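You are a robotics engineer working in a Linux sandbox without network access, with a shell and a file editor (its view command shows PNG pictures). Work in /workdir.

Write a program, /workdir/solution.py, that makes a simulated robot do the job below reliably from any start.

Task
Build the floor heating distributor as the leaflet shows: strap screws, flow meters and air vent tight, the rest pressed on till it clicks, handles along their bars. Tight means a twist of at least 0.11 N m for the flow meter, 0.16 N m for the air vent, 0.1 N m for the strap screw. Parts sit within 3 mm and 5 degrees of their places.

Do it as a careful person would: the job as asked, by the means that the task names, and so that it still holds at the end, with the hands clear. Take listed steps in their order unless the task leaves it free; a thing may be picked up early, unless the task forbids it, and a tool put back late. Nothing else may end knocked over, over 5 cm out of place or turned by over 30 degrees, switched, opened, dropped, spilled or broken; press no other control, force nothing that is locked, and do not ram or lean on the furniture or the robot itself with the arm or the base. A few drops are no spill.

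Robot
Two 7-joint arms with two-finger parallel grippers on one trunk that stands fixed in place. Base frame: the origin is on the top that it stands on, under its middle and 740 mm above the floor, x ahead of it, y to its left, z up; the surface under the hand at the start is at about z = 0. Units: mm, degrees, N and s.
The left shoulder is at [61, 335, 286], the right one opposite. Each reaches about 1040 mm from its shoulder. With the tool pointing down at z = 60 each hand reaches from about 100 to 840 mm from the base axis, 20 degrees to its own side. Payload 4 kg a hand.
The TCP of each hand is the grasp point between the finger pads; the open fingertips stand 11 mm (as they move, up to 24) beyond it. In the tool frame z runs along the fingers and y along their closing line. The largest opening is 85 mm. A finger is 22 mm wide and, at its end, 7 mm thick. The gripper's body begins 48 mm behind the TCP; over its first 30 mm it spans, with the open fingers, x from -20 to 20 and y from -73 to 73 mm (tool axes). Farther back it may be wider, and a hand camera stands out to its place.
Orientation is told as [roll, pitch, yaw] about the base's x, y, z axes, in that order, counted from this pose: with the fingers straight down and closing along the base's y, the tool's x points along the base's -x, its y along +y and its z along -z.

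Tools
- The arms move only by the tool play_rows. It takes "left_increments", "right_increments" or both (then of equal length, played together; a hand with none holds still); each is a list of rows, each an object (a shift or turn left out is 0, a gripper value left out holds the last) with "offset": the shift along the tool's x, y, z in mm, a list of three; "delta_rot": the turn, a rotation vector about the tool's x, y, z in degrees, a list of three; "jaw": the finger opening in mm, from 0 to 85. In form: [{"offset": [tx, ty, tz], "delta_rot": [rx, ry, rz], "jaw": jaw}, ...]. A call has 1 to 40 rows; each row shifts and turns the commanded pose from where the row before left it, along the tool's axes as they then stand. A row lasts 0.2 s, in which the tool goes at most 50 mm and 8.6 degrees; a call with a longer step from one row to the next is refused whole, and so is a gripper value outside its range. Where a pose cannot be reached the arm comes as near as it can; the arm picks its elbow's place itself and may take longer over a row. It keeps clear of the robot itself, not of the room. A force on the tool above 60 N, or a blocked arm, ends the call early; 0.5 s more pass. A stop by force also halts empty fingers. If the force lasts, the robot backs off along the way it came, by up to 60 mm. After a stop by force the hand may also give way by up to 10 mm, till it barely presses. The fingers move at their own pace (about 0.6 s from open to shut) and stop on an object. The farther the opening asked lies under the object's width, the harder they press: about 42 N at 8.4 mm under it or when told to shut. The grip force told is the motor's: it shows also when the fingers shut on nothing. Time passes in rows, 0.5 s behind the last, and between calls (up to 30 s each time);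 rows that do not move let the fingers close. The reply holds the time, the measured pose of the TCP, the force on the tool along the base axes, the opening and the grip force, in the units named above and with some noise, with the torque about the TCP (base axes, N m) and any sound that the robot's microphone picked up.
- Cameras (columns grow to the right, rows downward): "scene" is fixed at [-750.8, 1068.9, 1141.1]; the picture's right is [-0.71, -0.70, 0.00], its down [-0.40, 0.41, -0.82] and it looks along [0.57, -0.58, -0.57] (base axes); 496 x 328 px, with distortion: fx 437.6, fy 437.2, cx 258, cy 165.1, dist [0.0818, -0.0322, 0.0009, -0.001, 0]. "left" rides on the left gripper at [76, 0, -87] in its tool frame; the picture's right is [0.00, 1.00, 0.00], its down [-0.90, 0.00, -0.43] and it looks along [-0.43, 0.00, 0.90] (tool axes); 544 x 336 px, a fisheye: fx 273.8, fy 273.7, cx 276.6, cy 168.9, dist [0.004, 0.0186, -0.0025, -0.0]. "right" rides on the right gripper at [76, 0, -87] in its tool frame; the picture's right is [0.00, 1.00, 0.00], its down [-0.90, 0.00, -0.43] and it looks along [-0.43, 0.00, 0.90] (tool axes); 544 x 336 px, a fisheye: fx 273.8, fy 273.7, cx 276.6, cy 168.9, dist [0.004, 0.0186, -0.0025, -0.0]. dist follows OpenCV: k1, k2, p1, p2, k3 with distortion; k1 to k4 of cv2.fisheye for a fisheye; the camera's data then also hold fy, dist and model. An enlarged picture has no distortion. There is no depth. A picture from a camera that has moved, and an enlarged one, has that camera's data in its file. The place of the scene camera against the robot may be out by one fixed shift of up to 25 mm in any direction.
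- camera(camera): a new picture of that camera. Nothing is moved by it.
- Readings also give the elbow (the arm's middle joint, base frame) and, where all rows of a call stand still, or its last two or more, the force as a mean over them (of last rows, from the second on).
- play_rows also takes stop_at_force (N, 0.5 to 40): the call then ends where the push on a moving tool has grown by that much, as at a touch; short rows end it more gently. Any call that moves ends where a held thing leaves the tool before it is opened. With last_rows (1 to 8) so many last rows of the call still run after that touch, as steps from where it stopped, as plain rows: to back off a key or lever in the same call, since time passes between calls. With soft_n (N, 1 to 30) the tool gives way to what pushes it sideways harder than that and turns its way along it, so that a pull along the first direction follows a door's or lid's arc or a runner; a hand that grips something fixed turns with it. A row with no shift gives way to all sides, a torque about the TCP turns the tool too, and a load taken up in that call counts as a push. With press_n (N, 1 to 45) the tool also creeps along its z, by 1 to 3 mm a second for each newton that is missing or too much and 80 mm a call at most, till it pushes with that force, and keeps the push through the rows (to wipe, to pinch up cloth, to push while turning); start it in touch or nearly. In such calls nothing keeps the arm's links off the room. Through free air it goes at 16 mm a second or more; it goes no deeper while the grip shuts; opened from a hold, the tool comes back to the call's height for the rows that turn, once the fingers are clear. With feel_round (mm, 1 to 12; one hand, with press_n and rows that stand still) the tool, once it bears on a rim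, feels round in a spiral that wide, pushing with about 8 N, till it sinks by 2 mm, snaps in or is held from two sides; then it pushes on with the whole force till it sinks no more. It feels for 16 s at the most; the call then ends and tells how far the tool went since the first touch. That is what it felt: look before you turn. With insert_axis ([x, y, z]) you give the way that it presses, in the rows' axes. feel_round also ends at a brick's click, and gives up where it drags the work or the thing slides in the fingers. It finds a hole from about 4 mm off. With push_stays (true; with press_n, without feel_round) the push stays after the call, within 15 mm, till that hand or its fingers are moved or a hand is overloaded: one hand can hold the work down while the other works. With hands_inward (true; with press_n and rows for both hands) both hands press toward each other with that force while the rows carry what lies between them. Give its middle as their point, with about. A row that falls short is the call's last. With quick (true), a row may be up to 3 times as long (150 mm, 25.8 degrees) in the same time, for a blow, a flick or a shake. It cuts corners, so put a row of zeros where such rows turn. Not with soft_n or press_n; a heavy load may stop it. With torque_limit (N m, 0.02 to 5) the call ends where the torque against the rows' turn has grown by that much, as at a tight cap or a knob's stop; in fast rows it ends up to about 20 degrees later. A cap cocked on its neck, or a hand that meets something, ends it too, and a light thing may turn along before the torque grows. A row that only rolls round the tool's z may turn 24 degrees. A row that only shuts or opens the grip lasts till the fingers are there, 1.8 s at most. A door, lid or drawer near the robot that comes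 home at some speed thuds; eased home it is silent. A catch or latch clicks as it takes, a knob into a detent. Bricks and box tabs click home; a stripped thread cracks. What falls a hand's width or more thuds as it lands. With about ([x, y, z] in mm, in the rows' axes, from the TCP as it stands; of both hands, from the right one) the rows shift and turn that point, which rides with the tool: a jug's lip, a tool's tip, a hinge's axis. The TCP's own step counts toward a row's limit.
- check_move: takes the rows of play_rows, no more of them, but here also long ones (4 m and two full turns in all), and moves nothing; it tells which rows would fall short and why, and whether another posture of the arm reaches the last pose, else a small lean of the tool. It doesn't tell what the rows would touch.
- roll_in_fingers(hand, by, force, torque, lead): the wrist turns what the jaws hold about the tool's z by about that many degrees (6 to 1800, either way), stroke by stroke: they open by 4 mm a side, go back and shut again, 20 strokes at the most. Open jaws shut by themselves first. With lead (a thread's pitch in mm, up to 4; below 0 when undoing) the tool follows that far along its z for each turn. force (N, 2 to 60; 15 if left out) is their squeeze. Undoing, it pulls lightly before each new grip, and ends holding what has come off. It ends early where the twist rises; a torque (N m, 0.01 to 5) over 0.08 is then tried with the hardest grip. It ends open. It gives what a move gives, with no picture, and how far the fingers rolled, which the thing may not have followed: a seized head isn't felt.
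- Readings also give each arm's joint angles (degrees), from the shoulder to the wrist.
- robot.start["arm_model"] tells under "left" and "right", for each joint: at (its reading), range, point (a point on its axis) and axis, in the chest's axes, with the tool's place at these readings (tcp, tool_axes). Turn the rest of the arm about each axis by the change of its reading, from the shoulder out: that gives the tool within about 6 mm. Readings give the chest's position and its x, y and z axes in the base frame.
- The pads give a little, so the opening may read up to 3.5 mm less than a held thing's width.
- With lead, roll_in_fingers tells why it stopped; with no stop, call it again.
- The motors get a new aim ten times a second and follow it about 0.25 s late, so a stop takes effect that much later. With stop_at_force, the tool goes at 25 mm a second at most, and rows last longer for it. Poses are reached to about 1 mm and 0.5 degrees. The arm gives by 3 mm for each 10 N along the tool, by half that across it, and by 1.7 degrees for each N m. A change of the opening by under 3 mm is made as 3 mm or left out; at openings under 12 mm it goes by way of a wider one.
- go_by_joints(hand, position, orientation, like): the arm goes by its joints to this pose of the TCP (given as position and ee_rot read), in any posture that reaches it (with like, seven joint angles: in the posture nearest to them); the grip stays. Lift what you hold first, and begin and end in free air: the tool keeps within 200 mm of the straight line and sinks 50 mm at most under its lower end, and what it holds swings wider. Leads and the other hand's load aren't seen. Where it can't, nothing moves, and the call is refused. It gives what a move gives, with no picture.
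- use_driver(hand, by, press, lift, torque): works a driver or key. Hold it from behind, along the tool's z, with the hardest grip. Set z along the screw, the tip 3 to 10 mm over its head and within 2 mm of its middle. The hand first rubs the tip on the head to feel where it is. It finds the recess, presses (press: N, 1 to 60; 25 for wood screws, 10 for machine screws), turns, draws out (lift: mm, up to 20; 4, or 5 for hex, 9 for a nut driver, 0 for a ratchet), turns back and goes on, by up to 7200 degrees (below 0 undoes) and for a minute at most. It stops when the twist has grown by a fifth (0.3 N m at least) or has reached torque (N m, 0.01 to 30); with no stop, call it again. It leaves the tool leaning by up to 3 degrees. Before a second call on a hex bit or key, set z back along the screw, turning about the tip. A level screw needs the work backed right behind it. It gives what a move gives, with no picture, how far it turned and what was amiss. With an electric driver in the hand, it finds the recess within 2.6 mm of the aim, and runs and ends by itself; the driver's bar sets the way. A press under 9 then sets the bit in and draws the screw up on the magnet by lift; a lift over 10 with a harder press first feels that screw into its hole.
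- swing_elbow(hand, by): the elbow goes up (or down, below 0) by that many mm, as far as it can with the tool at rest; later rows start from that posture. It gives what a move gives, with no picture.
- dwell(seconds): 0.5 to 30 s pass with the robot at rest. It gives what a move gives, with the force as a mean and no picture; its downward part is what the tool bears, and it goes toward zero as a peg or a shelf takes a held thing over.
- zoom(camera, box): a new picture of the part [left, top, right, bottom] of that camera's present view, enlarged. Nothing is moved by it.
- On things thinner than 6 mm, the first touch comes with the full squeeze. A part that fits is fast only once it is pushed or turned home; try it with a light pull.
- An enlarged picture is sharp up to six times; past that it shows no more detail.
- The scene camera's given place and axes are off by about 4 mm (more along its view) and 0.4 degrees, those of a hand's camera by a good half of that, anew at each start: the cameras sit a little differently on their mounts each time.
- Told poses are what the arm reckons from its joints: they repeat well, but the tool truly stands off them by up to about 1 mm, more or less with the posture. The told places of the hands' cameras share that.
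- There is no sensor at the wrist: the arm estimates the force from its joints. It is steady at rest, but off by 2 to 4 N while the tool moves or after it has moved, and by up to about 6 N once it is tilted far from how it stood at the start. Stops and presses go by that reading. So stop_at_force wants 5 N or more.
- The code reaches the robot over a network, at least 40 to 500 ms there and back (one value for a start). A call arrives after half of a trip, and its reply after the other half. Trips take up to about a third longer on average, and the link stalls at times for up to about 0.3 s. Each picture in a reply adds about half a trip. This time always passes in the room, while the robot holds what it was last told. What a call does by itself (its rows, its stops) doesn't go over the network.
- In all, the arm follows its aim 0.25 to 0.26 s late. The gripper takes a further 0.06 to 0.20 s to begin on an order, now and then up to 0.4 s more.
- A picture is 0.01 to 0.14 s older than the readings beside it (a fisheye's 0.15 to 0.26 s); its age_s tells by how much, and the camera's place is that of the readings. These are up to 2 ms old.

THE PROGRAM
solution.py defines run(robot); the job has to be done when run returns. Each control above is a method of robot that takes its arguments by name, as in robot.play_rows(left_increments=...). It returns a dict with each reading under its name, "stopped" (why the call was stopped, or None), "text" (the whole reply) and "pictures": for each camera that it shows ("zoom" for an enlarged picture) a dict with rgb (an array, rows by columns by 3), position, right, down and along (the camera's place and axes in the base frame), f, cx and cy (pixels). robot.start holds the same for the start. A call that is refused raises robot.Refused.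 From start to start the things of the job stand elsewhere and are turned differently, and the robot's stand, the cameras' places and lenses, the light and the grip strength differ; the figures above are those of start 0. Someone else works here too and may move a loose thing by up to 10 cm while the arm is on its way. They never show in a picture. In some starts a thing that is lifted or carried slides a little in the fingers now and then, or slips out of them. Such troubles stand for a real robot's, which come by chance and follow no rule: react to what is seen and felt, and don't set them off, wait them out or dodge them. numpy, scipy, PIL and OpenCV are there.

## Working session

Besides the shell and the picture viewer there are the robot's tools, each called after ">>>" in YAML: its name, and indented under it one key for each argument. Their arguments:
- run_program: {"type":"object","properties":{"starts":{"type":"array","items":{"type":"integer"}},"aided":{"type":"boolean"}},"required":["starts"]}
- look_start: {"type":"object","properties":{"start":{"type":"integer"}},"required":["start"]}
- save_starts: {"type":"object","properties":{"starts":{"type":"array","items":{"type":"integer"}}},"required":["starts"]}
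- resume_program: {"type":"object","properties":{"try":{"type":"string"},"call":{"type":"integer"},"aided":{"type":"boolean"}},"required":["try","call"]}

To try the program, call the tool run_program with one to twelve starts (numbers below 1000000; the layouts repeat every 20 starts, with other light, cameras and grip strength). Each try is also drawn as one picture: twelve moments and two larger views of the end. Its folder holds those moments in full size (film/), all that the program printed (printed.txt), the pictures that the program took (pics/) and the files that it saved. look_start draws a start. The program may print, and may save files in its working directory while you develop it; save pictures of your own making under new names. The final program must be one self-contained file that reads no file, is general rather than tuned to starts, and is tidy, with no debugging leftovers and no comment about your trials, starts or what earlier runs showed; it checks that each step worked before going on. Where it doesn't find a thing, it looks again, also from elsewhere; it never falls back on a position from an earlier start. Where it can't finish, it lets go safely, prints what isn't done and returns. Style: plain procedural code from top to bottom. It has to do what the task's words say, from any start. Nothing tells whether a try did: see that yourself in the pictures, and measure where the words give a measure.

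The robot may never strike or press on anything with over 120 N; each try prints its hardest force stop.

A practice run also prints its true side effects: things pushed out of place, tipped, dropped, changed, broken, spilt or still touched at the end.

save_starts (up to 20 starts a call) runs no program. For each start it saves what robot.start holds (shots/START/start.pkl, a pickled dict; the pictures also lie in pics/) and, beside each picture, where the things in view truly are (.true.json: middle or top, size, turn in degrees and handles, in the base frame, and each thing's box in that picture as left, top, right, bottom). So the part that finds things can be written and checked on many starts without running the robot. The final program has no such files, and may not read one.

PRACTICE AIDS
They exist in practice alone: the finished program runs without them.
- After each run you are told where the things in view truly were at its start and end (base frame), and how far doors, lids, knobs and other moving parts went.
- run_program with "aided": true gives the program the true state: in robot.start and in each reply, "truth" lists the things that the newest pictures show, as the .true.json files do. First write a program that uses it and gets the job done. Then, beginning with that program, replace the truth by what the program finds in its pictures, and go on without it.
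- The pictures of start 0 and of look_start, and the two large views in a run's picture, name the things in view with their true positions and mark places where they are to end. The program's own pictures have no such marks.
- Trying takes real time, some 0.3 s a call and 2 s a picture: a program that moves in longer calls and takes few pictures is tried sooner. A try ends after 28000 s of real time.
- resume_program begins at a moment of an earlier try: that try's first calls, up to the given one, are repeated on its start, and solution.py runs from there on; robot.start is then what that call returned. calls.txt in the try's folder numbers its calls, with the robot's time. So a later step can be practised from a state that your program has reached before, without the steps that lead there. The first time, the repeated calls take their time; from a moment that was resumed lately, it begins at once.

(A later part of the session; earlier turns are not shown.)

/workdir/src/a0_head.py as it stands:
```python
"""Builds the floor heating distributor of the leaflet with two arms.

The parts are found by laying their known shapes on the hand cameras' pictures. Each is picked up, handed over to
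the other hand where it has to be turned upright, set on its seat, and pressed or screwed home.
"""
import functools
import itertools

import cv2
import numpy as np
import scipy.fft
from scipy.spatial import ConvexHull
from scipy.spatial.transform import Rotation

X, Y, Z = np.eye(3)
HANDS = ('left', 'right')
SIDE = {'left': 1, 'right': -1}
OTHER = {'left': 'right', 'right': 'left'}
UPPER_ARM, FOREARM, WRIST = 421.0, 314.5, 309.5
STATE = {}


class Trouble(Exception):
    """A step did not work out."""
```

```bash
cd /workdir; ls; ls src tmp old | head -100; wc -l src/*; cat mk.sh
```

```text
dev.py
dv.py
dv2.py
lib0.py
mk.sh
mont.py
old
pics
runs
shots
solution.py
src
start0
t_cal.py
t_run.py
t_run2.py
t_shape1.py
t_shape2.py
t_shape3.py
tmp
old:
src_v0
t_run.py
t_run2.py

src:
a0_head.py
a1_parts.py
a2_hand.py
a_geom.py
b_fit.py
c_arm.py
d_move.py
e2_find.py
e_look.py

tmp:
a.png
b.png
col.pkl
col.py
det1.py
det2.py
det_1.pkl
det_5.pkl
e1.py
e10.py
e11.py
e12.py
e13.py
e2.py
e3.py
e30.py
e31.py
e4.py
e5.py
e6.py
e7.py
e8.py
e9.py
k1.py
m.png
m1.py
m2.png
scenes.png
tail.py
   24 src/a0_head.py
  102 src/a1_parts.py
   31 src/a2_hand.py
  135 src/a_geom.py
  128 src/b_fit.py
   80 src/c_arm.py
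  220 src/d_move.py
  205 src/e2_find.py
   82 src/e_look.py
 1007 total
#!/bin/sh
# usage: ./mk.sh extra.py...   (src files in order, then the extras)
cd /workdir; cat src/a0_head.py src/a_geom.py src/a1_parts.py src/a2_hand.py src/b*.py src/c*.py src/d*.py src/e*.py $(ls src/[f-z]*.py 2>/dev/null) "$@" > solution.py
```

```bash
cd /workdir; cat src/a0_head.py src/a_geom.py src/a1_parts.py src/a2_hand.py
```

```text
"""Builds the floor heating distributor of the leaflet with two arms.

The parts are found by laying their known shapes on the hand cameras' pictures. Each is picked up, handed over to
the other hand where it has to be turned upright, set on its seat, and pressed or screwed home.
"""
import functools
import itertools

import cv2
import numpy as np
import scipy.fft
from scipy.spatial import ConvexHull
from scipy.spatial.transform import Rotation

X, Y, Z = np.eye(3)
HANDS = ('left', 'right')
SIDE = {'left': 1, 'right': -1}
OTHER = {'left': 'right', 'right': 'left'}
UPPER_ARM, FOREARM, WRIST = 421.0, 314.5, 309.5
STATE = {}


class Trouble(Exception):
    """A step did not work out."""


# ---------------------------------------------------------------- poses (4 x 4 matrices, mm)

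def unit(v):
    return v / np.maximum(np.linalg.norm(v, axis=-1, keepdims=True), 1e-9)


def shift(x=0.0, y=0.0, z=0.0):
    pose = np.eye(4)
    pose[:3, 3] = x, y, z
    return pose


def turn(axis, degrees):
    pose = np.eye(4)
    pose[:3, :3] = Rotation.from_rotvec(np.multiply(axis, degrees), degrees=True).as_matrix()
    return pose


def frame(origin, z, y):
    """The pose with this z axis and with its y axis as near to the given one as can be."""
    pose = shift(*origin)
    pose[:3, 2] = unit(np.array(z, float))
    pose[:3, 0] = unit(np.cross(y, z))
    pose[:3, 1] = np.cross(pose[:3, 2], pose[:3, 0])
    return pose


def apply(pose, points):
    return np.asarray(points, float) @ pose[:3, :3].T + pose[:3, 3]


def inverse(pose):
    return np.linalg.inv(pose)


def rotvec(matrix):
    return Rotation.from_matrix(matrix[:3, :3]).as_rotvec(degrees=True)


def angle_between(a, b):
    return np.degrees(np.arccos(np.clip(unit(a) @ unit(b), -1, 1)))


def heading(v):
    return np.degrees(np.arctan2(v[1], v[0]))


def wrap(degrees, period=360):
    return (degrees + period / 2) % period - period / 2


# ---------------------------------------------------------------- shapes, as lists of convex pieces

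def piece(points, colour):
    """A convex piece: its corners, its planes, and its edges with the normals of the two faces."""
    points = np.asarray(points, float)
    hull = ConvexHull(points)
    edges = []
    for face, corners in enumerate(hull.simplices):
        for k, other in enumerate(hull.neighbors[face]):
            normals = hull.equations[[face, other], :3]
            if face < other and normals[0] @ normals[1] < 0.9999:
                edges.append([*points[np.delete(corners, k)], *normals])
    return {'corners': points[hull.vertices], 'planes': np.unique(hull.equations.round(5), axis=0),
            'faces': points[hull.simplices], 'edges': np.array(edges), 'colour': colour}


def box(xs, ys, zs, colour, bevel=None):
    """A box; a bevel (inset, rise) adds a narrowing top."""
    points = list(itertools.product(xs, ys, zs))
    if bevel:
        inset = np.array([bevel[0], -bevel[0]])
        points += itertools.product(np.sort(xs) + inset, np.sort(ys) + inset, [max(zs) + bevel[1]])
    return piece(points, colour)


def lathe(profile, colour, sides=24, at=np.eye(4)):
    """A body turned about z from (z, radius) pairs; six sides make a hexagon."""
    angles = np.arange(sides) * 2 * np.pi / sides
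    return piece(apply(at, [(r * np.cos(a), r * np.sin(a), z) for z, r in profile for a in angles]), colour)


def disc(radius, z, colour, at=np.eye(4)):
    return lathe([(z - 0.02, radius), (z + 0.02, radius)], colour, at=at)


def corners_of(shape):
    return np.concatenate([p['corners'] for p in shape])


def skin(shape, spacing):
    """Points all over a shape's surface."""
    points = []
    for a, b, c in np.concatenate([p['faces'] for p in shape]):
        u, v = (np.linspace(0, 1, int(np.linalg.norm(side) / spacing * 1.5) + 2) for side in (b - a, c - a))
        u, v = (g.reshape(-1, 1) for g in np.meshgrid(u, v))
        points.append(a + u * (b - a) + (1 - u) * v * (c - a))
    points = np.concatenate(points)
    return np.r_[corners_of(shape), points[np.unique((points / spacing).round(), axis=0, return_index=True)[1]]]


def cast(shape, starts, rays):
    """How far along each ray the shape begins, and with which piece; infinity and -1 for a ray that misses."""
    nearest, which = np.full(len(rays), np.inf), np.full(len(rays), -1)
    for k, p in enumerate(shape):
        slope = rays @ p['planes'][:, :3].T
        cross = -(starts @ p['planes'][:, :3].T + p['planes'][:, 3] + 0.01) / np.where(slope == 0, 1e-9, slope)
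        enter, leave = np.where(slope < 0, cross, 0).max(1), np.where(slope >= 0, cross, np.inf).min(1)
        hit = (enter < leave) & (enter < nearest)
        nearest[hit], which[hit] = enter[hit], k
    return nearest, which


def hidden(shape, points, eye):
    """Which of the points a shape hides from the eye (all in the shape's frame)."""
    return cast(shape, eye, unit(points - eye))[0] < np.linalg.norm(points - eye, axis=1) - 0.25


def outline(shape, eye, spacing):
    """Points on the edges that the eye sees, with the edges' directions (in the shape's frame)."""
    a, b, n1, n2 = np.concatenate([p['edges'] for p in shape]).transpose(1, 0, 2)
    view = unit(eye - (a + b) / 2)
    face1, face2 = (n1 * view).sum(1), (n2 * view).sum(1)
    crease = ((n1 * n2).sum(1) < 0.87) & (np.minimum(face1, face2) > 0.12)
    keep = crease | ((face1 > 0) != (face2 > 0))
    a, b = a[keep], b[keep]
    ends = np.r_[0, np.cumsum(np.linalg.norm(b - a, axis=1))]
    along = np.arange(spacing / 2, ends[-1], spacing)
    k = np.searchsorted(ends, along) - 1
    way = unit(b - a)[k]
    points = a[k] + way * (along - ends[k])[:, None]
    seen = ~hidden(shape, points, eye)
    return points[seen], way[seen]


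# ---------------------------------------------------------------- the parts, each in its own frame (z up as fitted)

def plate_shape():
    shape = [box((-95, 95), (-170, 170), (0, 12), 'plate')]
    for y in (-92, 92):
        shape += [box((-78, 78), (y - 8, y + 8), (12, 42), 'steel'), disc(2.9, 74.6, 'black', shift(0, y, 0)),
                  box((-14, 14), (y - 9.4, y + 9.4), (42, 74.6), 'steel')]
        for s in (-1, 1):
            shape += [box((s * 14, s * 34.3), (y - 8, y + 8), (42, 70.4), 'steel', (2.8, 3.3)),
                      box((s * 69.6, s * 78), (y - 8, y + 8), (42, 57.4), 'steel', (2.8, 3.3)),
                      box((-14, 14), (y + s * 9.6, y + s * 15.6), (66, 77.9), 'steel', (1.7, 2.1))]
    return shape


def bar_shape(label, port):
    """The origin is in the middle of the section at the middle port; the ball valve is toward -x."""
    section = [(sy * y, sz * z) for sy in (-1, 1) for sz in (-1, 1) for y, z in ((17, 15), (16, 16))]
    level = turn(Y, 90) @ turn(Z, 30)
    shape = [piece([(x, y, z) for x in (-121, 145) for y, z in section], 'steel'),
             lathe([(16, 6.7), (24.8, 6.7), (26, 5.5)], 'brass', at=shift(128)),
             lathe([(0, 9), (25, 9)], 'steel', at=shift(-142)),
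             box((-145.8, -138.2), (-3.8, 3.8), (25, 31.2), 'brass', (1.2, 1.8)),
             lathe([(-130, 19), (-121, 19)], 'brass', 6, level), lathe([(-154, 16), (-130, 16)], 'steel', at=level),
             lathe([(-164, 19), (-154, 19)], 'steel', 6, level)]
    for s in (-1, 1):
        shape += [box((s * 79.8, s * 82.8), (-20, 20), (-19.4, 14.5), 'steel'),
                  box((-72, 72), (s * 16.8, s * 17.1), (-4, 4), label)]
    for x in (-50, 0, 50):
        shape += [lathe(port, 'brass', at=shift(x)), lathe([(-39.2, 10.4), (-16, 10.4)], 'brass', at=shift(x))]
    return shape


def handle_shape(colour):
    wing = ((8.9, 3.3), (26.5, 8.4), (26.5, 21), (15, 21), (8.9, 14))
    return [box((-8.9, 8.9), (-8.9, 8.9), (0, 14), colour)] + [
        piece([(s * x, y, z) for x, z in wing for y in (-3, 3)], colour) for s in (-1, 1)]


SHAPES = {
    'plate': plate_shape(),
    'flow bar': bar_shape('red', [(16, 6), (25.3, 6), (26.5, 4.8)]),
    'return bar': bar_shape('blue', [(16, 14.7), (23.8, 14.7), (25, 13.5)]),
    'strap': [box((-9, 9), (-73, 73), (10.7, 14.9), 'steel'), disc(3.35, 14.9, 'any')] + [
        box((-9, 9), (s * 69.7, s * 73), (0, 10.7), 'steel') for s in (-1, 1)],
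    'screw': [lathe([(0, 2.2), (1, 2.9), (16, 2.9)], 'dull'), lathe([(16, 5.4), (19, 5.4), (20, 3.8)], 'steel')],
    'flow meter': [lathe([(0, 12.7), (12.2, 12.7)], 'brass', 6, turn(Z, 30)),
                   lathe([(12.2, 10), (24, 10), (27, 7.6)], 'black'), lathe([(27, 7.5), (58, 7.5), (61, 5)], 'white'),
                   lathe([(51, 7.6), (54, 7.6)], 'red')],
    'lock ring': [lathe([(0, 14.6), (15, 14.6)], 'red'), disc(11.2, 15, 'any'), disc(11.2, 0, 'any')],
    'actuator': [lathe([(0, 19), (11, 19)], 'steel'), lathe([(11, 20), (42.7, 20), (48, 17)], 'white'),
                 lathe([(48, 11), (52, 11)], 'blue')],
    'thermometer': [lathe([(0, 12.5), (12, 12.5)], 'black'), lathe([(12, 20), (26.5, 20)], 'steel'),
                    disc(18.7, 26.5, 'white')],
    'air vent': [lathe([(0, 14), (12, 14)], 'brass', 6, turn(Z, 30)), lathe([(12, 16), (43, 16), (47, 13.2)], 'brass'),
                 lathe([(47, 3.5), (53, 3.5)], 'brass')],
    'cap': [lathe([(0, 6.5), (14, 6.5)], 'black')],
    'red handle': handle_shape('red'),
    'blue handle': handle_shape('blue'),
    'leaflet': [piece([(0.566 * z + x, y, z) for z in (0, 266) for x in (0, 2) for y in (-210, 210)], 'steel')],
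    'cradle': [box((-102, 102), (-20, 20), (0, 6), 'wood')] + [
        box((s * 88, s * 102), (-21, 21), (0, 29), 'wood') for s in (-1, 1)],
    'block': [box((-14, 14), (-45, 45), (0, 16), 'wood')] + [disc(2.8, 16, 'any', shift(0, y)) for y in (-25, 25)],
    'driver': [lathe([(0, 11), (4, 15), (14, 16)], 'brass'), lathe([(14, 16), (76, 15)], 'black'),
               lathe([(76, 13), (96, 13), (102, 7)], 'brass'), lathe([(102, 3), (204, 3)], 'steel')],
    'unseen': [box((-100, 800), (-800, 800), (0, 90), 'any'), box((490, 800), (-420, 420), (0, 280), 'any')],
}

# How each thing can rest, the usual way first: its turn from upright, and the turn about the vertical after which
# it looks the same.
ON_ITS_SIDE, UPRIGHT = (turn(Y, 90), 360), (np.eye(4), 0)
BAR_RESTS = [(turn(X, roll), 360) for roll in (0, 90, -90)]
HANDLE_RESTS = [(np.eye(4), 180), (turn(X, 180), 180), (turn(X, 90), 360)]
RESTS = {
    'plate': [(np.eye(4), 180)], 'cradle': [(np.eye(4), 180)], 'block': [(np.eye(4), 180)],
    'driver': [(turn(Y, 92), 360)],
    'flow bar': BAR_RESTS, 'return bar': BAR_RESTS, 'red handle': HANDLE_RESTS, 'blue handle': HANDLE_RESTS,
    'strap': [(np.eye(4), 180), (turn(Y, 180), 180), ON_ITS_SIDE],
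    'screw': [(turn(Y, 79), 360), (turn(Y, 180), 0)],
    'flow meter': [(turn(Y, 96), 360), UPRIGHT],
    'lock ring': [UPRIGHT, (turn(Y, 90), 180)],
    'actuator': [ON_ITS_SIDE, UPRIGHT, (turn(Y, 180), 0)],
    'thermometer': [UPRIGHT, (turn(Y, 180), 0), ON_ITS_SIDE, (turn(Y, 58), 360)],
    'air vent': [ON_ITS_SIDE, UPRIGHT],
    'cap': [UPRIGHT, (turn(Y, 90), 180)],
}
COUNTS = {'flow bar': 1, 'return bar': 1, 'strap': 2, 'screw': 2, 'flow meter': 3, 'lock ring': 3, 'actuator': 3,
          'thermometer': 1, 'air vent': 1, 'cap': 1, 'red handle': 1, 'blue handle': 1}
SKINS = {kind: skin(SHAPES[kind], 4) for kind in COUNTS}
MIDDLES = {kind: (corners_of(shape).min(0) + corners_of(shape).max(0)) / 2 for kind, shape in SHAPES.items()}
LENGTHS = {kind: np.ptp(corners_of(shape), axis=0).max() for kind, shape in SHAPES.items()}


def middle_of(thing):
    return apply(thing['pose'], MIDDLES[thing['kind']])


def rested(kind, turned, x=0.0, y=0.0, ground=0.0):
    """The pose of a thing that is turned so, has its middle over (x, y) and rests on the ground."""
    pose = turned @ shift(*-MIDDLES[kind])
    return shift(x, y, ground - apply(pose, corners_of(SHAPES[kind]))[:, 2].min()) @ pose


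# ---------------------------------------------------------------- the gripper, in the tool's frame

DOWN = np.diag([-1.0, 1.0, -1.0, 1.0])
CAMERA = frame([76, 0, -87], [-0.4305, 0, 0.9026], [-0.9026, 0, -0.4305])
PALM = [box((-19.5, 19.5), (-42, 42), (-100, -48), 'black'), lathe([(-360, 47), (-150, 47), (-100, 39)], 'black', 12),
        box((-54, -34), (-20, 20), (-119, -83), 'black'), box((38, 96), (-13, 13), (-120, -83), 'black'),
        box((30, 72), (-45, 45), (-160, -134), 'white')]


def fingertip(opening):
    """How far the fingertips stand beyond the TCP."""
    return np.interp(opening, [20, 30, 40, 50, 60, 70, 85], [24.2, 23.6, 22.7, 21.0, 19.1, 16.5, 11.3])


@functools.cache
def finger_shape(opening):
    half, tip = opening / 2, fingertip(opening)
    links = [(14, half, tip - 37.5), (14, half + 13.5, tip - 37.5), (14, half + 26 + opening / 13, tip - 46),
             (19.5, 68, -58), (19.5, 69, -92), (19.5, 12, -92), (19.5, 12, -50)]
    return [part for s in (-1, 1) for part in (
        box((-11, 11), (s * half, s * (half + 7)), (tip - 37.5, tip), 'black'),
        box((-8, 8), (s * (half + 7), s * (half + 13)), (tip - 37.5, tip - 6), 'black'),
        piece([(side * x, s * y, z) for side in (-1, 1) for x, y, z in links], 'black'))]


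@functools.cache
def gripper_skin(opening):
    fingers = finger_shape(opening)
    return np.r_[skin(fingers[:2] + fingers[3:5], 3.5), skin(fingers[2::3] + PALM[:1], 8), skin(PALM[1:], 14)]
```

```bash
cd /workdir; cat src/b_fit.py src/c_arm.py src/d_move.py
```

```text
# ---------------------------------------------------------------- pictures and fitting shapes to them

def project(view, points):
    """Pixels of base-frame points in an enlarged picture."""
    q = apply(inverse(view['pose']), points)
    return view['centre'] + view['f'] * q[..., :2] / np.maximum(q[..., 2:], 1.0)


def on_plane(view, pixels, z):
    """Where the rays through these pixels meet the level z."""
    rays = np.c_[(np.atleast_2d(pixels) - view['centre']) / view['f'], np.ones(len(np.atleast_2d(pixels)))]
    rays = rays @ view['pose'][:3, :3].T
    eye = view['pose'][:3, 3]
    return eye + rays * ((z - eye[2]) / np.minimum(rays[:, 2], -0.05))[:, None]


def sample(image, pixels):
    """The image's values at pixels of any array shape."""
    count = pixels.size // 2
    grid = np.resize(pixels.astype(np.float32), (count // 512 + 1, 512, 2))
    values = cv2.remap(image, grid, None, cv2.INTER_LINEAR).reshape(-1, *image.shape[2:])
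    return values[:count].reshape(pixels.shape[:-1] + image.shape[2:])


def colour_planes(rgb):
    """The logarithms of brightness and of two colour ratios."""
    r, g, b = cv2.split(cv2.log(cv2.GaussianBlur(rgb.astype(np.float32), (0, 0), 1.1) + 14))
    return cv2.merge([(r + g + b) / 3, r - g, g - b])


def plane_gradients(rgb):
    """Gradients along a picture's two axes; colour counts more than shade."""
    planes = colour_planes(rgb) * np.float32([1, 1.8, 1.8])
    return [cv2.Sobel(planes, -1, dx, 1 - dx, scale=0.125) for dx in (1, 0)]


def remembered(work):
    """Keeps what is worked out from a view, though only for the last few pictures, to spare memory."""
    kept = []

    def fetch(view):
        if not any(view['rgb'] is rgb for rgb, _ in kept):
            kept[:] = kept[-2:] + [(view['rgb'], work(view))]
        return next(value for rgb, value in kept if view['rgb'] is rgb)
    return fetch


@remembered
def gradients(view):
    return plane_gradients(view['rgb'])


def edge_search(view, shape, pose, reach, count):
    """For points on the shape's outline: the picture's strongest edges across it, within reach (mm)."""
    eye = apply(inverse(pose), view['pose'][:3, 3])
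    corners = corners_of(shape)
    scale = view['f'] / np.linalg.norm(corners.mean(0) - eye)
    points, way = outline(shape, eye, max(2.5 / scale, np.ptp(corners, axis=0).sum() * 4 / count))
    points, way = apply(pose, points), way @ pose[:3, :3].T
    pixels = project(view, points)
    tangent = project(view, points + 0.1 * way) - pixels
    free = (sample(view['free'], pixels) > 0) & (np.linalg.norm(tangent, axis=1) > 0.02 * scale)
    share = free.mean() if len(free) else 0.0
    points, pixels, tangent = points[free], pixels[free], unit(tangent[free])
    normal = tangent[:, ::-1] * [1, -1]
    steps = np.arange(-int(reach * scale) - 3, int(reach * scale) + 4)
    line = pixels[:, None] + steps[:, None] * normal[:, None]
    gx, gy = (sample(g, line) for g in gradients(view))
    across = np.linalg.norm(gx * normal[:, None, :1] + gy * normal[:, None, 1:], axis=2)
    along = np.linalg.norm(gx * tangent[:, None, :1] + gy * tangent[:, None, 1:], axis=2)
    before, here, after = across[:, :-2], across[:, 1:-1], across[:, 2:]
    power = np.maximum(here - 1.5 * along[:, 1:-1], 0) * (here >= before) * (here > after)
    offset = steps[1:-1] + 0.5 * (before - after) / np.minimum(before - 2 * here + after, -1e-6)
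    best = np.argsort(-power, axis=1)[:, :5]
    power, offset = np.take_along_axis(power, best, 1), np.take_along_axis(offset, best, 1)
    return {'points': points, 'pixels': pixels, 'normal': normal, 'scale': scale, 'share': share,
            'offset': np.clip(offset, steps[0], steps[-1]), 'strength': power ** 2 / (power ** 2 + 0.035 ** 2)}


def twisted(pivot, twist):
    """The base-frame motion that shifts by twist[:3] and turns by twist[3:] (degrees) in the pivot's frame."""
    return pivot @ shift(*twist[:3]) @ turn(twist[3:], 1) @ inverse(pivot)


def solve_edges(found, slopes, reach, stiffness):
    """The change of the unknowns that lays most outline points on edges, sought with a narrowing window."""
    offset = np.concatenate([f['offset'] / f['scale'] for f in found])
    strength = np.concatenate([f['strength'] for f in found])
    pixel = np.concatenate([np.full(len(f['offset']), 1 / f['scale']) for f in found])
    slopes = np.concatenate(slopes)
    change = np.zeros(slopes.shape[1])
    for width in reach * np.geomspace(0.6, 0.15, 9):
        miss = offset - (slopes @ change)[:, None]
        pull = strength * np.exp(-0.5 * (miss / np.maximum(width, 0.8 * pixel)[:, None]) ** 2)
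        pull /= pull.sum(1, keepdims=True) + 0.25
        normal_matrix = slopes.T @ (slopes * pull.sum(1)[:, None]) + np.diag(stiffness)
        change += np.linalg.solve(normal_matrix, slopes.T @ (pull * miss).sum(1) - stiffness * change)
    return change


def edge_slopes(view, found, motions):
    """How far (mm) each small motion carries the outline points across their edges."""
    return np.stack([((project(view, apply(m, found['points'])) - found['pixels']) * found['normal']).sum(1)
                     for m in motions], axis=1) / found['scale']


def edge_score(found):
    """The share of outline points that lie on an edge."""
    hits = [(f['strength'] * (np.abs(f['offset']) < max(1.6, 0.45 * f['scale']))).max(1, initial=0) for f in found]
    return np.concatenate(hits).sum() / max(sum(map(len, hits)), 20)


def fit(views, shape, pose, free, reaches=(4, 2, 1), axes=np.eye(4), count=400):
    """Moves a shape till its outline lies on the views' edges; returns its pose and the score.

    free lists what may change: 0 to 2 are shifts along, 3 to 5 turns about the given axes."""
    for reach in reaches:
        pivot = shift(*apply(pose, corners_of(shape).mean(0)))
        pivot[:3, :3] = axes[:3, :3]
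        motions = [twisted(pivot, 0.1 * np.eye(6)[k]) for k in free]
        found = [edge_search(view, shape, pose, reach, count) for view in views]
        slopes = [10 * edge_slopes(view, f, motions) for view, f in zip(views, found)]
        twist = np.zeros(6)
        twist[list(free)] = solve_edges(found, slopes, reach, np.where(np.array(free) < 3, 0.3, 0.02))
        pose = twisted(pivot, twist) @ pose
    return pose, edge_score([edge_search(view, shape, pose, 0.6, count) for view in views])


# ---------------------------------------------------------------- the arms' kinematics

def arm_pose(hand, joints):
    """The tool's pose at these joint angles, and each joint's point and axis."""
    model = STATE['model'][hand]
    pose, points, axes = shift(*STATE['chest']), [], []
    for point, axis, angle in zip(model['point'], model['axis'], np.radians(joints - model['at'])):
        points.append(pose[:3, :3] @ point + pose[:3, 3])
        axes.append(pose[:3, :3] @ axis)
        step = np.eye(4)
        step[:3, :3] = cv2.Rodrigues(axis * angle)[0]
        step[:3, 3] = point - step[:3, :3] @ point
        pose = pose @ step
    return pose @ model['tool'], np.array(points), np.array(axes)


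def follow(hand, joints, goal, steps=3, weights=np.ones(7)):
    """The joint angles that reach the goal with the least change, or None."""
    for _ in range(steps):
        pose, points, axes = arm_pose(hand, joints)
        error = np.r_[(goal[:3, 3] - pose[:3, 3]) / 300, cv2.Rodrigues(goal[:3, :3] @ pose[:3, :3].T)[0].ravel()]
        if np.linalg.norm(error) < 0.002:
            return joints
        jacobian = np.r_[np.cross(axes, pose[:3, 3] - points).T / 300, axes.T] * weights
        change = weights * (jacobian.T @ np.linalg.solve(jacobian @ jacobian.T + 1e-3 * np.eye(6), error))
        joints = joints + np.degrees(change) * min(1, 0.6 / np.abs(change).max())
    return joints if np.linalg.norm(error) < 0.02 else None


def joint_room(hand, joints):
    """Degrees left to the nearest joint limit; the elbow needs least."""
    low, high = STATE['model'][hand]['range'].T
    return (np.minimum(joints - low, high - joints) * [1, 1, 1, 3, 1.5, 1.5, 0.7]).min()


def postures(hand, goal):
    """Elbow-up postures that reach the goal clear of the joint limits, the plainest first."""
    shoulder = STATE['chest'] + STATE['model'][hand]['point'][1]
    reach = apply(goal, [0, 0, -WRIST]) - shoulder
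    span = np.linalg.norm(reach)
    if not 255 < span < 722:
        return
    elbow = 180 - np.degrees(np.arccos((UPPER_ARM ** 2 + FOREARM ** 2 - span ** 2) / (2 * UPPER_ARM * FOREARM)))
    lean = angle_between(reach, Z) - np.degrees(np.arcsin(FOREARM * np.sin(np.radians(elbow)) / span))
    for swivel, (roll, bend) in itertools.product((0, 35, -35), ((0, 50), (0, -50), (90, 50), (-90, 50))):
        joints = np.array([-SIDE[hand] * heading(reach), lean, swivel, elbow, roll, bend, 0.0])
        pose, _, axes = arm_pose(hand, joints)
        joints[6] = rotvec(goal @ inverse(pose)) @ axes[6]
        joints = follow(hand, joints, goal, 25, np.array([1, 1, 0, 1, 1, 1, 1.0]))
        if joints is not None:
            joints = wrap(joints)
            if joint_room(hand, joints) > 10 and abs(joints[4]) < 125 and abs(joints[1]) < 95:
                yield joints


def between(start, goal, step=40.0, turn_step=8.0):
    """Poses along the straight way from one pose to another."""
    tip = np.cross(start[:3, 2], goal[:3, 2])
    tip = unit(tip) * angle_between(start[:3, 2], goal[:3, 2])
    spin = rotvec(inverse(turn(tip, 1) @ start) @ goal)[2]
    way = goal[:3, 3] - start[:3, 3]
    count = int(max(np.linalg.norm(way) / step, np.hypot(np.linalg.norm(tip), spin) / turn_step)) + 1
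    poses = []
    for share in np.arange(1, count + 1) / count:
        poses.append(turn(tip, share) @ start @ turn(Z, spin * share))
        poses[-1][:3, 3] = start[:3, 3] + way * share
    return poses


def rehearse(hand, joints, poses, room=6):
    """The joint angles along these poses, or None where a joint would come near its limit."""
    least, track = min(room, joint_room(hand, joints) - 1), []
    for pose in poses:
        joints = follow(hand, joints, pose, 6)
        if joints is None or joint_room(hand, joints) < least:
            return None
        track.append(joints)
    return track


# ---------------------------------------------------------------- what stands in the way

MAP_CORNER, MAP_SIZE = np.array([-450, -1050]), np.array([1500, 2100])
ROBOT_FEET = [box((-110, 92), (-52, 52), (0, 140), 'black'), box((-450, 30), (-32, 32), (0, 900), 'black')] + [
    lathe([(0, 50), (340, 50)], 'white', 12, shift(60, y)) for y in (-330, 330)]


def height_map(things):
    """The height of the highest thing over each square millimetre of the table."""
    heights = np.zeros(MAP_SIZE, np.float32)
    for shape, pose in [(ROBOT_FEET, np.eye(4))] + [(SHAPES[t['kind']], t['pose']) for t in things]:
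        for p in shape:
            corners, planes = apply(pose, p['corners']), p['planes'] @ inverse(pose)
            cells = np.clip((corners[:, :2] - MAP_CORNER).round().astype(np.int32), 0, MAP_SIZE - 1)
            low, high = cells.min(0), cells.max(0) + 1
            inside = cv2.fillConvexPoly(np.zeros(high - low, np.uint8), cv2.convexHull((cells - low)[:, ::-1].copy()), 1)
            x, y = np.ogrid[low[0]:high[0], low[1]:high[1]]
            top = np.full(inside.shape, corners[:, 2].max())
            for a, b, c, d in planes[planes[:, 2] > 0.3]:
                top = np.minimum(top, -(a * (x + MAP_CORNER[0]) + b * (y + MAP_CORNER[1]) + d) / c)
            heights[x, y] = np.maximum(heights[x, y], top * inside)
    return heights


def widened(heights, margin):
    """The map with everything grown by a margin, sideways and upward."""
    return cv2.dilate(heights, np.ones((2 * margin + 1,) * 2, np.uint8)) + margin


def gap(heights, points):
    """How far the lowest of the points is above the map."""
    cells = np.clip((points[:, :2] - MAP_CORNER).round().astype(int), 0, MAP_SIZE - 1)
    return (points[:, 2] - heights[cells[:, 0], cells[:, 1]]).min()


def standing(but=None):
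    """All known things that are in no hand."""
    return [t for t in STATE['things'] if t is not but and not any(t is held for held in STATE['held'].values())]


def load_skin(hand):
    """Points on a gripper and on what it holds, in the tool's frame."""
    held, points = STATE['held'][hand], gripper_skin(round(opening_of(hand)))
    return points if held is None else np.r_[points, apply(held['grasp'], SKINS[held['kind']])]


def skeleton(hand, joints):
    """Balls (x, y, z, radius) that fill an arm: ten in the upper arm, ten in the forearm, the rest in the hand."""
    pose, points, _ = arm_pose(hand, joints)
    hand_balls = np.r_[np.linspace([0, 0, -280, 50], [0, 0, -100, 50], 6),
                       [[0, 40, -65, 40], [0, -40, -65, 40], [0, 35, -10, 35], [0, -35, -10, 35], [65, 0, -125, 50]]]
    links = np.r_[np.linspace(points[1], points[3], 10), np.linspace(points[3], points[5], 10)]
    return np.r_[np.c_[links, np.full(20, 55.0)], np.c_[apply(pose, hand_balls[:, :3]), hand_balls[:, 3]]]


def ball_gap(a, b):
    return (np.linalg.norm(a[:, None, :3] - b[:, :3], axis=2) - a[:, None, 3] - b[:, 3]).min()


def free_posture(hand, joints, heights, points):
    """Whether the arm is clear of the map, of its own upper arm and of the other arm."""
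    balls = skeleton(hand, joints)
    return (gap(heights, apply(arm_pose(hand, joints)[0], points)) > 0 and ball_gap(balls[22:], balls[:8]) > 5
            and ball_gap(balls, skeleton(OTHER[hand], joints_of(OTHER[hand]))) > 25)


# ---------------------------------------------------------------- moving the arms

def call(control, **arguments):
    """Uses one of the robot's controls and keeps its readings."""
    try:
        reply = getattr(STATE['robot'], control)(**arguments)
    except STATE['robot'].Refused as refusal:
        raise Trouble(f'{control} was refused: {refusal}') from None
    STATE['reading'] = {**STATE['reading'], **reply}
    return reply


def tool_of(hand):
    pose = shift(*STATE['reading'][hand + '_position'])
    pose[:3, :3] = Rotation.from_euler('xyz', STATE['reading'][hand + '_ee_rot'], degrees=True).as_matrix()
    return pose @ DOWN


def joints_of(hand):
    return np.array(STATE['reading'][hand + '_joint angles'], float)


def opening_of(hand):
    return float(np.clip(STATE['reading'][hand + '_grip_width'], 0, 85))


def miss(a, b):
    """How far apart two poses are, in mm or degrees, whichever is more."""
    return max(np.linalg.norm(a[:3, 3] - b[:3, 3]), np.linalg.norm(rotvec(inverse(a) @ b)))


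def play(hand, poses, jaw=None, **options):
    """Runs rows through these poses; the reply is that of the last call."""
    for first in range(0, len(poses), 40):
        rows = []
        for pose in poses[first:first + 40]:
            step = inverse(STATE['aim'][hand]) @ pose
            rows.append({'offset': step[:3, 3].tolist(), 'delta_rot': rotvec(step).tolist()})
            rows[-1].update({} if jaw is None else {'jaw': float(np.clip(jaw, 0, 85))})
            STATE['aim'][hand] = pose
        reply = call('play_rows', **{hand + '_increments': rows}, **options)
        if reply['stopped']:
            STATE['aim'][hand] = tool_of(hand)
            break
    return reply


def rest(hand, rows=2, **options):
    return play(hand, [STATE['aim'][hand]] * rows, **options)


def set_jaws(hand, opening):
    """Opens or shuts the fingers; returns the opening that they reach."""
    play(hand, [STATE['aim'][hand]], opening)
    return opening_of(hand)


def move(hand, goal, step=40.0, jaw=None, within=3.0):
    """Goes straight to a pose in free air, and corrects what the tool misses it by."""
    for _ in range(3):
        reply = play(hand, between(STATE['aim'][hand], goal, step) + [goal], jaw)
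        if reply['stopped']:
            raise Trouble(f'the {hand} hand was stopped: {reply["stopped"]}')
        if miss(tool_of(hand), goal) < within:
            return
        STATE['aim'][hand] = tool_of(hand)
    if miss(tool_of(hand), goal) > max(within, 3):
        raise Trouble(f'the {hand} hand fell short')


def lifted(hand, joints, by):
    """The posture with the tool that much higher, or None."""
    pose = arm_pose(hand, joints)[0]
    track = rehearse(hand, joints, between(pose, shift(z=by) @ pose))
    return track and track[-1]


def route(hand, last, heights):
    """Postures between which the arm can go by its joints, clear of everything; None if there are none."""
    first, points = joints_of(hand), load_skin(hand)
    ups = [[[]] + [[q] for by in (70, 180) if (q := lifted(hand, end, by)) is not None] for end in (first, last)]
    hubs = [[], [next(postures(hand, HUB[hand]))]]
    ways = [[first] + a + hub + b + [last] for hub in hubs for a in ups[0] for b in ups[1]]
    for way in sorted(ways, key=lambda w: np.abs(np.diff(w, axis=0)).max(1).sum() + 25 * len(w)):
        track = np.concatenate([np.linspace(a, b, int(np.abs(b - a).max() / 3) + 2)[1:] for a, b in zip(way, way[1:])])
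        if all(free_posture(hand, joints, heights, points) for joints in track):
            return way[1:]
    return None


def travel(hand, goal, posture=None):
    """Takes the tool to a pose in free air, by the joints and round all that stands in the way."""
    heights = widened(height_map(standing()), 14)
    back_out(hand, heights)
    ends = postures(hand, goal) if posture is None else [posture]
    way = next(filter(None, (route(hand, last, heights) for last in itertools.islice(ends, 3))), None)
    if way is None:
        raise Trouble(f'the {hand} hand has no free way')
    for last in way:
        first = joints_of(hand)
        steps = np.linspace(first, last, int(np.abs(last - first).max() / 65) + 2)[1:]
        for joints in steps:
            swing(hand, goal if last is way[-1] and np.allclose(joints, last) else arm_pose(hand, joints)[0], joints)
    if miss(tool_of(hand), goal) > 3:
        move(hand, goal)


def swing(hand, goal, joints):
    """One short leg of a journey."""
    orientation = Rotation.from_matrix((goal @ DOWN)[:3, :3]).as_euler('xyz', degrees=True)
    try:
        reply = call('go_by_joints', hand=hand, position=goal[:3, 3].tolist(), orientation=orientation.tolist(),
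                     like=joints.tolist())
    except Trouble:
        move(hand, goal)
        return
    STATE['aim'][hand] = tool_of(hand) if reply['stopped'] else goal
    if reply['stopped']:
        raise Trouble(f'the {hand} arm was stopped: {reply["stopped"]}')


def back_out(hand, heights):
    """Raises the tool till it is clear of the map."""
    lack = -gap(heights, apply(tool_of(hand), load_skin(hand)))
    if -4 < lack < 150:
        move(hand, shift(z=lack + 10) @ STATE['aim'][hand])


HUB = {hand: shift(360, SIDE[hand] * 330, 360) @ turn(Z, 180) @ DOWN for hand in HANDS}
PARKED = {hand: shift(290, SIDE[hand] * 580, 330) @ turn(Z, 180 + SIDE[hand] * 47) @ DOWN for hand in HANDS}


def park(hand):
    if miss(tool_of(hand), PARKED[hand]) > 10:
        travel(hand, PARKED[hand])


def wake(robot):
    """Reads the start, and brings both hands up and apart."""
    start = robot.start
    STATE.update(robot=robot, reading=start, chest=np.array(start['chest position']), model={}, aim={},
                 held=dict.fromkeys(HANDS), mount={hand: np.eye(4) for hand in HANDS},
                 things=[{'kind': 'unseen', 'pose': np.eye(4)}])
    for hand in HANDS:
        model = {name: np.array(value, float) for name, value in start['arm_model'][hand].items()}
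        model.update(axis=unit(model['axis']), tool=frame(model['tcp'], *model['tool_axes'][:0:-1]))
        STATE['model'][hand], STATE['aim'][hand] = model, tool_of(hand)
    for hand in sorted(HANDS, key=lambda h: -SIDE[h] * tool_of(h)[1, 3]):
        x, y, z = tool_of(hand)[:3, 3]
        move(hand, shift(380 - x, SIDE[hand] * max(0, 250 - SIDE[hand] * y), max(0, 330 - z)) @ tool_of(hand), jaw=85)
    for hand in HANDS:
        park(hand)
```

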